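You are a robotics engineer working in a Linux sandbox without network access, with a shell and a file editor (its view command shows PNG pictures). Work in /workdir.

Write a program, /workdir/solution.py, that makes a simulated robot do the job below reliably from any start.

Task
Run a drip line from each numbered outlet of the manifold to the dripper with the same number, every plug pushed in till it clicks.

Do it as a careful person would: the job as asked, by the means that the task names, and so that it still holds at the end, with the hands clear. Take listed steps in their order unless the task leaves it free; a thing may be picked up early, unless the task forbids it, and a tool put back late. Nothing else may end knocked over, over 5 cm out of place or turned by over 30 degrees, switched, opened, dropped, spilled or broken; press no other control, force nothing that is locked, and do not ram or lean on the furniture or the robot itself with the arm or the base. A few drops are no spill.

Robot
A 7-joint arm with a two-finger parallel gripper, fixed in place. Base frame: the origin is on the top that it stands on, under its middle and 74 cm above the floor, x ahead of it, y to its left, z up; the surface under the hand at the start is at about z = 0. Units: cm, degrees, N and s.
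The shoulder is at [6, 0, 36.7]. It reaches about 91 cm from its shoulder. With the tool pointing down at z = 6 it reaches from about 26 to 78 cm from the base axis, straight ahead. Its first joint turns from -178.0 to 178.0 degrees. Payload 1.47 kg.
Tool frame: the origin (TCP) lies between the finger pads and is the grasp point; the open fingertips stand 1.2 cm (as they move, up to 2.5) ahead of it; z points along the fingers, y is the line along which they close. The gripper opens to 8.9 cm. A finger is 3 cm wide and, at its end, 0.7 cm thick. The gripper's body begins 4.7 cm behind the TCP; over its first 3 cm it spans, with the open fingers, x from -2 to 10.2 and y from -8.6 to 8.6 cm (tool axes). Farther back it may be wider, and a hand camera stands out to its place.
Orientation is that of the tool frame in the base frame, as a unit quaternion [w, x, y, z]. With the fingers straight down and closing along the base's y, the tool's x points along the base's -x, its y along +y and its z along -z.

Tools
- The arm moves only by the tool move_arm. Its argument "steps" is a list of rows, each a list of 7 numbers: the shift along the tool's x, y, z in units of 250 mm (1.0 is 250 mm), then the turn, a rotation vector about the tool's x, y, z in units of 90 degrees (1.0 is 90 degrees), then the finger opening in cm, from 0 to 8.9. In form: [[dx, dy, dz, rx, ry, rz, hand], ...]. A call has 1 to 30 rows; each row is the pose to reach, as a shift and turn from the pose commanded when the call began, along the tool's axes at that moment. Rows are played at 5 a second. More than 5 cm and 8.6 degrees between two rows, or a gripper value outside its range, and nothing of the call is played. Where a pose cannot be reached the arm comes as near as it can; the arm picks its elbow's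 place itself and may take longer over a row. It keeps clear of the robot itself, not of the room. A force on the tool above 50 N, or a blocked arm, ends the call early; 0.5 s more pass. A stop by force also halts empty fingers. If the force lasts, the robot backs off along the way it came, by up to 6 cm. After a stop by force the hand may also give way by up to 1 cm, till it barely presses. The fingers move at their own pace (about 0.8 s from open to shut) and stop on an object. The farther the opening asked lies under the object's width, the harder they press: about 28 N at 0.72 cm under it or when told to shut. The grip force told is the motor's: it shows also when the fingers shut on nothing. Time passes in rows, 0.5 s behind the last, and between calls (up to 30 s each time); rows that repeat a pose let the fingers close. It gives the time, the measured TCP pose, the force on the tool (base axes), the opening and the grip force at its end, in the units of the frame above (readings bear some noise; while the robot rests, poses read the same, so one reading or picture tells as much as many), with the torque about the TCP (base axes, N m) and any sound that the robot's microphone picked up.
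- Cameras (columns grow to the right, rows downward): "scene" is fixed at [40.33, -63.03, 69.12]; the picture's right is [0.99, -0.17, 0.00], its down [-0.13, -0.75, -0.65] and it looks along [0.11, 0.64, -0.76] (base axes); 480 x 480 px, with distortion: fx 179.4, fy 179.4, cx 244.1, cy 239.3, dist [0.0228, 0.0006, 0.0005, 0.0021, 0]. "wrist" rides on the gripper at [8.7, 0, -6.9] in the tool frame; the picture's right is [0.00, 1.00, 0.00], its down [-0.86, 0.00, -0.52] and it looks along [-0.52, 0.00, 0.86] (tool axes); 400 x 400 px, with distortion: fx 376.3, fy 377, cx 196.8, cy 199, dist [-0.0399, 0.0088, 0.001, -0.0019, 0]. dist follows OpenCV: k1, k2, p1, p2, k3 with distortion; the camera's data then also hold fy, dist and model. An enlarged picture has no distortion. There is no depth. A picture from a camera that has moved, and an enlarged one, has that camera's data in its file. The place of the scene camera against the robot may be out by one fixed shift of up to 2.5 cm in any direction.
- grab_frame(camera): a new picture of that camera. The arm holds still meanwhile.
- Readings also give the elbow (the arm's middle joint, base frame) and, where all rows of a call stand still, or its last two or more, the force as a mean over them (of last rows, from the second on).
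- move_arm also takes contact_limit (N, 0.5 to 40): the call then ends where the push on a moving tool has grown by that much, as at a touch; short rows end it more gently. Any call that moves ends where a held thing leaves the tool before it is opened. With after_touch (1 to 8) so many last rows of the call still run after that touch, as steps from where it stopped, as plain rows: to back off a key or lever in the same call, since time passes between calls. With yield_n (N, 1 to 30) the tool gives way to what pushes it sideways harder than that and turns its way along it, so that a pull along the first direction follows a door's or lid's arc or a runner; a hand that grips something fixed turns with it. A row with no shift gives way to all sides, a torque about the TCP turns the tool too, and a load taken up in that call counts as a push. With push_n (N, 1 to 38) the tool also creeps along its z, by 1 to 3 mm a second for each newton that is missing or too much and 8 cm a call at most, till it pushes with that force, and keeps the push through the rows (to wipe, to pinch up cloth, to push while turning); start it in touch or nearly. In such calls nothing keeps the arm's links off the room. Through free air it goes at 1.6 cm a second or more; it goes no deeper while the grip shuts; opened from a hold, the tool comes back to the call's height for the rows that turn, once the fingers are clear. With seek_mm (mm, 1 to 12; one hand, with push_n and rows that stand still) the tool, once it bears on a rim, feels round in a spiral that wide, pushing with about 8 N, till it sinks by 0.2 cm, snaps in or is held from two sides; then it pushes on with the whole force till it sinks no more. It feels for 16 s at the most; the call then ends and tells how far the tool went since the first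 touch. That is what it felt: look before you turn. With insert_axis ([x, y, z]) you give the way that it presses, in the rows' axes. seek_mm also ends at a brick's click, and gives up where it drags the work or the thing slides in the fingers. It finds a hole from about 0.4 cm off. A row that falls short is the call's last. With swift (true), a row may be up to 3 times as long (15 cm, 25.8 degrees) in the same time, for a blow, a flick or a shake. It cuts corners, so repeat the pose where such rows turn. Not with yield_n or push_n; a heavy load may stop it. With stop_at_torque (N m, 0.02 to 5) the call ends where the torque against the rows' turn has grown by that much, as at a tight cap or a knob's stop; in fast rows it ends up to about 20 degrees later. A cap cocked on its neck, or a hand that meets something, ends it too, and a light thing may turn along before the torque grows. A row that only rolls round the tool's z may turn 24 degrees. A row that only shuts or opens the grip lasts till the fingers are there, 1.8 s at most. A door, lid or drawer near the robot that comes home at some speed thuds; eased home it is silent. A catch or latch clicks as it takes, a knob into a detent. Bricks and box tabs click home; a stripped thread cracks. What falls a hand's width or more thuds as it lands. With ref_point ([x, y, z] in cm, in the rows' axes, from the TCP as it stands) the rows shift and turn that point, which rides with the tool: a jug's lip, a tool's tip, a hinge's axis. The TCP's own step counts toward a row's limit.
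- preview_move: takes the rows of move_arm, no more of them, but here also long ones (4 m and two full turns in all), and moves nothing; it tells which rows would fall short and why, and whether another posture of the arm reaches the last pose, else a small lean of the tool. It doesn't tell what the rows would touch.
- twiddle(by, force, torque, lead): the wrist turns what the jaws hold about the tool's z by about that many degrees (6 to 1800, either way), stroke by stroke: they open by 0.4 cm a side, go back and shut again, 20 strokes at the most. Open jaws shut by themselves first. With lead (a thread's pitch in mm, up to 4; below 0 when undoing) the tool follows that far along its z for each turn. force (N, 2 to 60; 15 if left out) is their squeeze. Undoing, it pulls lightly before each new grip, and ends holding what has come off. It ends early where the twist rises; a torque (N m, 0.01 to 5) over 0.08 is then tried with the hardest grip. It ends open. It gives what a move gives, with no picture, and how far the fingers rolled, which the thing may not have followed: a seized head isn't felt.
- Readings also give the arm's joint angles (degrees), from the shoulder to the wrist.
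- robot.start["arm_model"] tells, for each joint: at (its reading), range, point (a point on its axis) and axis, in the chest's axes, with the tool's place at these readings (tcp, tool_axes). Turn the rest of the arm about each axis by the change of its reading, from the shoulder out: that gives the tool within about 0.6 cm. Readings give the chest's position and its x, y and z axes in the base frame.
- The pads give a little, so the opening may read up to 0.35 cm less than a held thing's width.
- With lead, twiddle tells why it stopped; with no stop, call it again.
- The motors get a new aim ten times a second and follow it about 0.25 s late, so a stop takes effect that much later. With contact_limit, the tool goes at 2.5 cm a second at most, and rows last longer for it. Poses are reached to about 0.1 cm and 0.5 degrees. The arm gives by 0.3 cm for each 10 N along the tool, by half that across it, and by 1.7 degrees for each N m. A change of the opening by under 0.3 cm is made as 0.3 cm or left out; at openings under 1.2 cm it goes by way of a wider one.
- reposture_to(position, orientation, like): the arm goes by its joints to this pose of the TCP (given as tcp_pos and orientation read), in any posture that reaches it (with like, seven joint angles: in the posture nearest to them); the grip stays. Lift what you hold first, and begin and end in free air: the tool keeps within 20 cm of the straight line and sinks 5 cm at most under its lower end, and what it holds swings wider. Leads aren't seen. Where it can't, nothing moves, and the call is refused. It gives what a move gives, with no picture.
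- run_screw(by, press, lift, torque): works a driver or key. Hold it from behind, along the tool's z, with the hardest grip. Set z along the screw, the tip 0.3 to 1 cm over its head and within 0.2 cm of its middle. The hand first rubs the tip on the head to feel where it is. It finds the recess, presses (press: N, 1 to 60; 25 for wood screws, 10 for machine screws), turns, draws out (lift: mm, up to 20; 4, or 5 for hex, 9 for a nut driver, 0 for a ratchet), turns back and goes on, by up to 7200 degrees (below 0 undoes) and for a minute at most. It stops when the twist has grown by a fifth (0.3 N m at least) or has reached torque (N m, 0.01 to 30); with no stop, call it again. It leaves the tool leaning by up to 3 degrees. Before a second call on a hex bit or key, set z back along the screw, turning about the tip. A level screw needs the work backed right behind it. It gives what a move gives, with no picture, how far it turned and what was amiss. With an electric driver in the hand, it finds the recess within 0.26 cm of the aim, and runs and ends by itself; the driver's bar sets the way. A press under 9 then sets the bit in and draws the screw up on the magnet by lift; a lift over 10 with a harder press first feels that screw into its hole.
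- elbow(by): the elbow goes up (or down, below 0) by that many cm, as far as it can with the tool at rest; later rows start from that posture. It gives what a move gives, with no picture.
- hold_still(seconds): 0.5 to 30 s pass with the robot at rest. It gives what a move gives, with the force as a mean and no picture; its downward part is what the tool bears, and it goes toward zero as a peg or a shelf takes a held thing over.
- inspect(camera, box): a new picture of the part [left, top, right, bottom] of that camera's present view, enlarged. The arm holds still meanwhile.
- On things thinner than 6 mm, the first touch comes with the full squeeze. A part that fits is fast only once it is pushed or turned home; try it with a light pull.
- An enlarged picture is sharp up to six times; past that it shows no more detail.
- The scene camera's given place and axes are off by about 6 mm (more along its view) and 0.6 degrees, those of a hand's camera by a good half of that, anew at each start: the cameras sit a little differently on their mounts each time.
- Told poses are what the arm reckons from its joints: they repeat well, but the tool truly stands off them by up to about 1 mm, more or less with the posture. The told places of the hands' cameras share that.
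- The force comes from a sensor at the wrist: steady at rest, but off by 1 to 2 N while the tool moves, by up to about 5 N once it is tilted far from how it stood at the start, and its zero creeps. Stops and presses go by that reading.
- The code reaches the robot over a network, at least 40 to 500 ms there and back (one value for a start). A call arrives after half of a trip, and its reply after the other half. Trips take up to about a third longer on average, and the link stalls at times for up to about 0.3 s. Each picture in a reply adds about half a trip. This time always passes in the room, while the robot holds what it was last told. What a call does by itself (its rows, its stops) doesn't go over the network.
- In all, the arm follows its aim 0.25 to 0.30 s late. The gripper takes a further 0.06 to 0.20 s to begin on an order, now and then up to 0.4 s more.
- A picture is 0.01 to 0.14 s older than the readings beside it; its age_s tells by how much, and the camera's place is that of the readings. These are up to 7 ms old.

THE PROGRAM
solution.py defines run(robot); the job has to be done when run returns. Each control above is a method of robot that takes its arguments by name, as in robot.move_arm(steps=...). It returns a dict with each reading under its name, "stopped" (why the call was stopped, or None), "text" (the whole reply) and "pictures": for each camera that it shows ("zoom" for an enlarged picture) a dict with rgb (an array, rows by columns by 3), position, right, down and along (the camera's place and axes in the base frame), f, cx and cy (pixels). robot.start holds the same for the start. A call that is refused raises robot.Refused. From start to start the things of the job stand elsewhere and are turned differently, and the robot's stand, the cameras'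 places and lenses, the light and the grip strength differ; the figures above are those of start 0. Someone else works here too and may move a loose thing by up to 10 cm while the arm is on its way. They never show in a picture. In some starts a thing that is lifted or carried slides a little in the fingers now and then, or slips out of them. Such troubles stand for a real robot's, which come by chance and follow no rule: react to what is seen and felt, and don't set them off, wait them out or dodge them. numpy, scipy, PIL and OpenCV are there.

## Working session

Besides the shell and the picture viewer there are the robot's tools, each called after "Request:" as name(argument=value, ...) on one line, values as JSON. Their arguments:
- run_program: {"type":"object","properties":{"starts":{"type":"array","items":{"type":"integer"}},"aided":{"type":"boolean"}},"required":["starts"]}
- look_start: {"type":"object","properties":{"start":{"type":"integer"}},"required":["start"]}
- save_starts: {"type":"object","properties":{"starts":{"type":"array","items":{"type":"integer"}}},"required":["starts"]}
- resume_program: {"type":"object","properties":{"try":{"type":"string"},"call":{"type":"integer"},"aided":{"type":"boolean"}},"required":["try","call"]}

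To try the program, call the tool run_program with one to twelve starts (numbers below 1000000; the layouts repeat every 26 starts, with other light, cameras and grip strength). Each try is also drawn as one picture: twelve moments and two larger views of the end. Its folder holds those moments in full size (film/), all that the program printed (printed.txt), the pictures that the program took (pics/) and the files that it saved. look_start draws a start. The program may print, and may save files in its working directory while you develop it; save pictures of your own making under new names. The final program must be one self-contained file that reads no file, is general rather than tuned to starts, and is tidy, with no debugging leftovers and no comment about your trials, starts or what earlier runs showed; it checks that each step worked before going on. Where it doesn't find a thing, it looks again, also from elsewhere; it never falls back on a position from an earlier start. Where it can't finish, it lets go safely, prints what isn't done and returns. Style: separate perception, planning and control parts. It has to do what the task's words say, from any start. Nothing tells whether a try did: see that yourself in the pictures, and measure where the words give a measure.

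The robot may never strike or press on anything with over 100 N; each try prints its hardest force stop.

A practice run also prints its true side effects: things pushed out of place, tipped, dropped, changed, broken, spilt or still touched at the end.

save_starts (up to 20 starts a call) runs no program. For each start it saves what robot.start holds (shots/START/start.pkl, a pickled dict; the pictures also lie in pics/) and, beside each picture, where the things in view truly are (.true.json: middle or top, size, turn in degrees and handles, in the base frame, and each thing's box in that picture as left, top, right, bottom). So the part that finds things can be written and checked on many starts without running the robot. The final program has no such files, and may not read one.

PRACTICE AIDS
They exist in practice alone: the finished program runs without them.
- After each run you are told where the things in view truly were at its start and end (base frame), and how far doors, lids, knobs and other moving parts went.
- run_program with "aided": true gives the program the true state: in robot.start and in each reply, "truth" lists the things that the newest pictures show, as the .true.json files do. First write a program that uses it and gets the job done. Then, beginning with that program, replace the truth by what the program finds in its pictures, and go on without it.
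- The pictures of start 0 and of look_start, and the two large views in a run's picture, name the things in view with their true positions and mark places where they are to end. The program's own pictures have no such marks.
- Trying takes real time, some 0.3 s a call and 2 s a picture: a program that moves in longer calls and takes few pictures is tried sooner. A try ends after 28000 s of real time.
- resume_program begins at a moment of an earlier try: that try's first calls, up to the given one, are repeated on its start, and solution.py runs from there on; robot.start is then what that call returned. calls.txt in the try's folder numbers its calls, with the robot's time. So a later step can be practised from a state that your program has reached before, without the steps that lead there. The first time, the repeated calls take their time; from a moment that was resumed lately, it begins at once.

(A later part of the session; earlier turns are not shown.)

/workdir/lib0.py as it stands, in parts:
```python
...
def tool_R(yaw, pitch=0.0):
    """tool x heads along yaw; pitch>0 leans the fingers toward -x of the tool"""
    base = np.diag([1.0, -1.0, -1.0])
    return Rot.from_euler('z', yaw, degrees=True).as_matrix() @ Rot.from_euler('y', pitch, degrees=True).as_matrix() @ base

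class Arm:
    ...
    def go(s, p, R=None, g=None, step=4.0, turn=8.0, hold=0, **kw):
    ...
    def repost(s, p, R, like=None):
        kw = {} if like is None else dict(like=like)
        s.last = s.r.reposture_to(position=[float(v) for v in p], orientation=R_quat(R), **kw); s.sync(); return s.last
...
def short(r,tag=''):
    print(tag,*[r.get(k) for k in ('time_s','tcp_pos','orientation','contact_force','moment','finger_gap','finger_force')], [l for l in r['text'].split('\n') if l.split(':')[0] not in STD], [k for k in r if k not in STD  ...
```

Request:
resume_program(try="runs/006_start0", call=29)

```text
start 0: the program ran to its end; ended at 88 s after 34 calls; force stops 0; side effects: drip3 line b is still touched; picture: runs/010_start0/film.png
truly, at the start (base frame, cm): drip line middle [50.3, -34.2, 0.8]; drip line plug middle [42.8, -43.4, 0.8], turned 130.0 degrees; drip line plug middle [39.3, -38.8, 0.8], turned 123.0 degrees; drip line middle [49.8, -31.3, 0.5]; drip line plug middle [37.6, -30.6, 0.7], turned 72.0 degrees; drip line plug middle [42.2, -21.1, 0.7], turned 49.0 degrees; drip line middle [49.2, -6.7, 0.3]; drip line plug middle [40.6, -14.6, 0.7], turned 120.0 degrees; drip line plug middle [38.1, -10.3, 0.7], turned 120.0 degrees; drip line middle [44.6, 6.5, 0.4]; drip line plug middle [36.7, -1.1, 0.7], turned 120.0 degrees; drip line middle [62.1, 13.9, 0.3]; drip line plug middle [51.4, 9.0, 0.7], turned 103.0 degrees; drip line plug middle [50.3, 13.8, 0.7], turned 103.0 degrees
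truly, at the end (base frame, cm): drip line middle [50.3, -34.2, 0.8]; drip line plug middle [42.8, -43.4, 0.8], turned 130.0 degrees; drip line plug middle [39.3, -38.8, 0.8], turned 123.0 degrees; drip line middle [49.8, -31.3, 0.5]; drip line plug middle [37.6, -30.6, 0.7], turned 72.0 degrees; drip line plug middle [42.2, -21.1, 0.7], turned 49.0 degrees; drip line middle [46.4, -12.4, 1.5]; drip line plug middle [35.8, -18.6, 0.7], turned 108.0 degrees; drip line plug middle [34.8, -10.5, 4.6], turned 90.0 degrees; drip line middle [44.6, 6.5, 0.4]; drip line plug middle [36.7, -1.1, 0.7], turned 120.0 degrees; drip line middle [62.1, 13.9, 0.3]
56] [34.23, -10.37, 6.53] [ 0.34 -0.   -0.23] [ 2.2  0.2 -1.4] [0.04, -0.08, -0.01] []
[ 33.95 -10.35   6.53] [34.15, -10.31, 6.55] [-0.23 -0.34  0.46] [ 3.7 -0.6 -1.6] [0.0, -0.09, 0.02] []
[ 33.75 -10.36   6.5 ] [34.09, -10.33, 6.56] [-0.23 -0.34  0.11] [ 6.4  0.4 -3.3] [0.02, -0.2, -0.01] []
[ 33.55 -10.35   6.43] [34.04, -10.33, 6.54] [-0.11 -0.    0.23] [ 7.8  1.4 -2.2] [0.04, -0.18, -0.05] []
pull
[ 33.8  -10.33   6.39] [34.05, -10.36, 6.52] [ 0.34  0.34 -0.23] [ 5.4 -0.8 -0.8] [0.0, -0.08, 0.01] []
[ 34.05 -10.34   6.37] [34.03, -10.37, 6.5] [ 0.46  0.57 -0.11] [1.1 0.2 3.1] [0.01, 0.11, -0.01] []
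[ 34.3  -10.34   6.43] [34.04, -10.35, 6.49] [-0.11  0.57 -0.23] [-2.4 -1.3  5.2] [-0.01, 0.22, 0.03] []
[ 34.55 -10.36   6.54] [34.54, -10.32, 6.58] [-0.34 -0.34  0.34] [ 0.  -0.  -0.1] [0.0, 0.0, 0.0] []
push 10
[ 34.35 -10.37   6.54] [34.37, -10.35, 6.59] [ 0.23 -0.46 -0.23] [0.1 0.  0. ] [-0.01, 0.02, -0.01] []
[ 34.15 -10.36   6.54] [34.24, -10.33, 6.54] [-0.23  0.   -0.11] [ 1.8 -0.5 -1.7] [0.0, -0.04, 0.02] []
[ 33.95 -10.38   6.5 ] [34.17, -10.34, 6.54] [-0.34 -0.11 -0.11] [ 3.7 -0.8 -1.4] [-0.03, -0.05, 0.02] []
[ 33.75 -10.39   6.48] [34.09, -10.35, 6.54] [ 0.23 -0.23 -0.  ] [6.1 1.3 0. ] [0.01, -0.05, -0.05] []
[ 33.55 -10.37   6.48] [34.01, -10.35, 6.56] [ 0.23 -0.46 -0.  ] [ 7.8  1.1 -0.8] [0.02, -0.15, -0.04] []
[ 33.35 -10.34   6.46] [33.88, -10.33, 6.51] [-0.23  0.11  0.34] [ 9.   1.1 -2.2] [0.01, -0.18, -0.04] []
[ 33.15 -10.32   6.42] [33.83, -10.34, 6.56] [-0.   -0.34  0.11] [11.7  0.5 -3.8] [0.01, -0.3, -0.02] []
pull
[ 33.4  -10.31   6.34] [33.85, -10.34, 6.54] [0.   0.11 0.  ] [ 7.4 -1.1  0.7] [-0.02, -0.09, 0.02] []
[ 33.65 -10.33   6.36] [33.87, -10.36, 6.51] [ 0.12  0.69 -0.11] [ 3.2 -0.6  3.8] [0.01, 0.07, 0.01] []
[ 33.9  -10.35   6.43] [33.86, -10.35, 6.52] [ 0.    0.34 -0.11] [ 0.4 -0.3  4.2] [0.01, 0.14, 0.0] []
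[ 34.15 -10.35   6.52] [33.86, -10.34, 6.48] [ 0.    0.8  -0.23] [-3.6 -2.6  3.1] [-0.05, 0.21, 0.07] []
[ 34.4  -10.4    6.58] [33.86, -10.34, 6.5] [0.46 0.34 0.23] [-7.  -0.8  3.8] [-0.01, 0.25, 0.0] []
[ 34.65 -10.42   6.66] [34.63, -10.42, 6.68] [-0.34 -0.8   0.23] [-0.4 -0.2  0. ] [0.02, -0.01, -0.02] []
[ 34.9  -10.42   6.66] [34.94, -10.43, 6.66] [-0.11 -0.11 -0.11] [-0.1  0.   0. ] [0.0, -0.02, -0.02] []
[ 35.15 -10.42   6.66] [35.16, -10.36, 6.64] [-0.11 -0.11  0.  ] [-0.2 -0.1  0.1] [-0.01, 0.01, -0.02] []
[ 35.4  -10.42   6.66] [35.37, -10.38, 6.64] [-0.11 -0.11  0.  ] [-0.1 -0.1  0.1] [0.03, 0.0, -0.02] []
```

```bash
cd /workdir; d=$(ls -d runs/* | tail -1); cat $d/printed.txt
```

```text
 47.6 [34.64, -10.38, 6.55] [-0.001, 1.0, -0.001, -0.002] [0.2, 0.0, 0.2] [-0.01, 0.03, 0.0] 1.2 27.8 ['mean force: [0.11, 0.06, -0.05]'] []
push 4
[ 34.4  -10.38   6.54] [34.47, -10.32, 6.54] [0. 0. 0.] [ 0.2  0.  -0.1] [0.03, 0.03, 0.0] []
[ 34.2  -10.38   6.54] [34.25, -10.32, 6.53] [-0.    0.   -0.11] [ 1.2  0.8 -0.5] [-0.01, -0.01, -0.02] []
[ 34.   -10.36   6.53] [34.2, -10.34, 6.55] [-0.11 -0.11  0.  ] [ 3.  -0.4 -1.1] [-0.03, -0.03, 0.01] []
[ 33.8  -10.37   6.51] [34.08, -10.34, 6.56] [-0.   -0.46 -0.  ] [ 6.2  1.7 -2.8] [0.01, -0.15, -0.05] []
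pull
[ 34.05 -10.34   6.45] [34.09, -10.36, 6.51] [ 0.    0.57 -0.11] [1.7 0.7 2.5] [-0.01, 0.08, -0.02] []
[ 34.3  -10.32   6.5 ] [34.1, -10.35, 6.52] [ 0.    0.46 -0.11] [-1.6 -1.4  2.8] [-0.05, 0.14, 0.04] []
[ 34.55 -10.35   6.56] [34.54, -10.3, 6.57] [-0.23 -0.34  0.34] [ 0. -0.  0.] [0.0, 0.02, -0.01] []
push 7
[ 34.35 -10.35   6.56] [34.34, -10.3, 6.55] [-0.23 -0.34 -0.23] [ 0.1 -0.1 -0. ] [0.01, 0.04, -0.02] []
[ 34.15 -10.35   6.56] [34.23, -10.37, 6.53] [ 0.34 -0.   -0.23] [ 2.2  0.2 -1.4] [0.04, -0.08, -0.01] []
[ 33.95 -10.35   6.53] [34.15, -10.31, 6.55] [-0.23 -0.34  0.46] [ 3.7 -0.6 -1.6] [0.0, -0.09, 0.02] []
[ 33.75 -10.36   6.5 ] [34.09, -10.33, 6.56] [-0.23 -0.34  0.11] [ 6.4  0.4 -3.3] [0.02, -0.2, -0.01] []
[ 33.55 -10.35   6.43] [34.04, -10.33, 6.54] [-0.11 -0.    0.23] [ 7.8  1.4 -2.2] [0.04, -0.18, -0.05] []
pull
[ 33.8  -10.33   6.39] [34.05, -10.36, 6.52] [ 0.34  0.34 -0.23] [ 5.4 -0.8 -0.8] [0.0, -0.08, 0.01] []
[ 34.05 -10.34   6.37] [34.03, -10.37, 6.5] [ 0.46  0.57 -0.11] [1.1 0.2 3.1] [0.01, 0.11, -0.01] []
[ 34.3  -10.34   6.43] [34.04, -10.35, 6.49] [-0.11  0.57 -0.23] [-2.4 -1.3  5.2] [-0.01, 0.22, 0.03] []
[ 34.55 -10.36   6.54] [34.54, -10.32, 6.58] [-0.34 -0.34  0.34] [ 0.  -0.  -0.1] [0.0, 0.0, 0.0] []
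push 10
[ 34.35 -10.37   6.54] [34.37, -10.35, 6.59] [ 0.23 -0.46 -0.23] [0.1 0.  0. ] [-0.01, 0.02, -0.01] []
[ 34.15 -10.36   6.54] [34.24, -10.33, 6.54] [-0.23  0.   -0.11] [ 1.8 -0.5 -1.7] [0.0, -0.04, 0.02] []
[ 33.95 -10.38   6.5 ] [34.17, -10.34, 6.54] [-0.34 -0.11 -0.11] [ 3.7 -0.8 -1.4] [-0.03, -0.05, 0.02] []
[ 33.75 -10.39   6.48] [34.09, -10.35, 6.54] [ 0.23 -0.23 -0.  ] [6.1 1.3 0. ] [0.01, -0.05, -0.05] []
[ 33.55 -10.37   6.48] [34.01, -10.35, 6.56] [ 0.23 -0.46 -0.  ] [ 7.8  1.1 -0.8] [0.02, -0.15, -0.04] []
[ 33.35 -10.34   6.46] [33.88, -10.33, 6.51] [-0.23  0.11  0.34] [ 9.   1.1 -2.2] [0.01, -0.18, -0.04] []
[ 33.15 -10.32   6.42] [33.83, -10.34, 6.56] [-0.   -0.34  0.11] [11.7  0.5 -3.8] [0.01, -0.3, -0.02] []
pull
[ 33.4  -10.31   6.34] [33.85, -10.34, 6.54] [0.   0.11 0.  ] [ 7.4 -1.1  0.7] [-0.02, -0.09, 0.02] []
[ 33.65 -10.33   6.36] [33.87, -10.36, 6.51] [ 0.12  0.69 -0.11] [ 3.2 -0.6  3.8] [0.01, 0.07, 0.01] []
[ 33.9  -10.35   6.43] [33.86, -10.35, 6.52] [ 0.    0.34 -0.11] [ 0.4 -0.3  4.2] [0.01, 0.14, 0.0] []
[ 34.15 -10.35   6.52] [33.86, -10.34, 6.48] [ 0.    0.8  -0.23] [-3.6 -2.6  3.1] [-0.05, 0.21, 0.07] []
[ 34.4  -10.4    6.58] [33.86, -10.34, 6.5] [0.46 0.34 0.23] [-7.  -0.8  3.8] [-0.01, 0.25, 0.0] []
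[ 34.65 -10.42   6.66] [34.63, -10.42, 6.68] [-0.34 -0.8   0.23] [-0.4 -0.2  0. ] [0.02, -0.01, -0.02] []
[ 34.9  -10.42   6.66] [34.94, -10.43, 6.66] [-0.11 -0.11 -0.11] [-0.1  0.   0. ] [0.0, -0.02, -0.02] []
[ 35.15 -10.42   6.66] [35.16, -10.36, 6.64] [-0.11 -0.11  0.  ] [-0.2 -0.1  0.1] [-0.01, 0.01, -0.02] []
[ 35.4  -10.42   6.66] [35.37, -10.38, 6.64] [-0.11 -0.11  0.  ] [-0.1 -0.1  0.1] [0.03, 0.0, -0.02] []
```

```bash
cd /workdir; cat lib0.py > solution.py; cat >> solution.py <<'EOF'

def run(robot):
    a = Arm(robot)
    log=[]
    def pic(tag,box=None):
        r=robot.grab_frame(camera='wrist') if box is None else robot.inspect(camera='wrist',box=box)
        log.append(dict(tag=tag,pic=list(r['pictures'].values())[0],truth=r.get('truth'),state={k:v for k,v in a.last.items() if k not in('pictures','truth','text')}))
    P=np.array([t['centre'] for t in robot.start['truth'] if t['name']=='drip line plug'])
    yc=(P[:,1].min()+P[:,1].max())/2
    s=1 if yc>0 else -1
    def top(y,z=42):
        x=min(48,6+np.sqrt(max(66**2-y*y,400)))
        return [x,y,z]
    y=yc-s*20
    r = a.repost(top(y), tool_R(0,-28), like=[np.degrees(np.arctan2(y,42)), -10, 0, 125, 0, 40, np.degrees(np.arctan2(y,42))]); short(r); print(r['joint angles'])
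    pic('top')
    for y in (yc,yc+s*20):
        r=a.go(top(y)); short(r); print(r['joint angles']); pic('top')
    for y in yc+s*np.array([28,14,0,-14,-28]):
        yy=np.clip(y,-48,48); yaw=-np.degrees(np.arctan2(y-yy,18))
        r=a.go([46,yy,20],tool_R(yaw,12)); short(r); print(r['joint angles']); pic('front')
    r=a.go([50,np.clip(yc,-20,20),15],tool_R(0,-20))
    for g in (6,3,0):
        r=a.go(a.p,g=g); pic('finger')
    pickle.dump(log, open('log.pkl','wb'))
EOF
```

```text
(no output)
```

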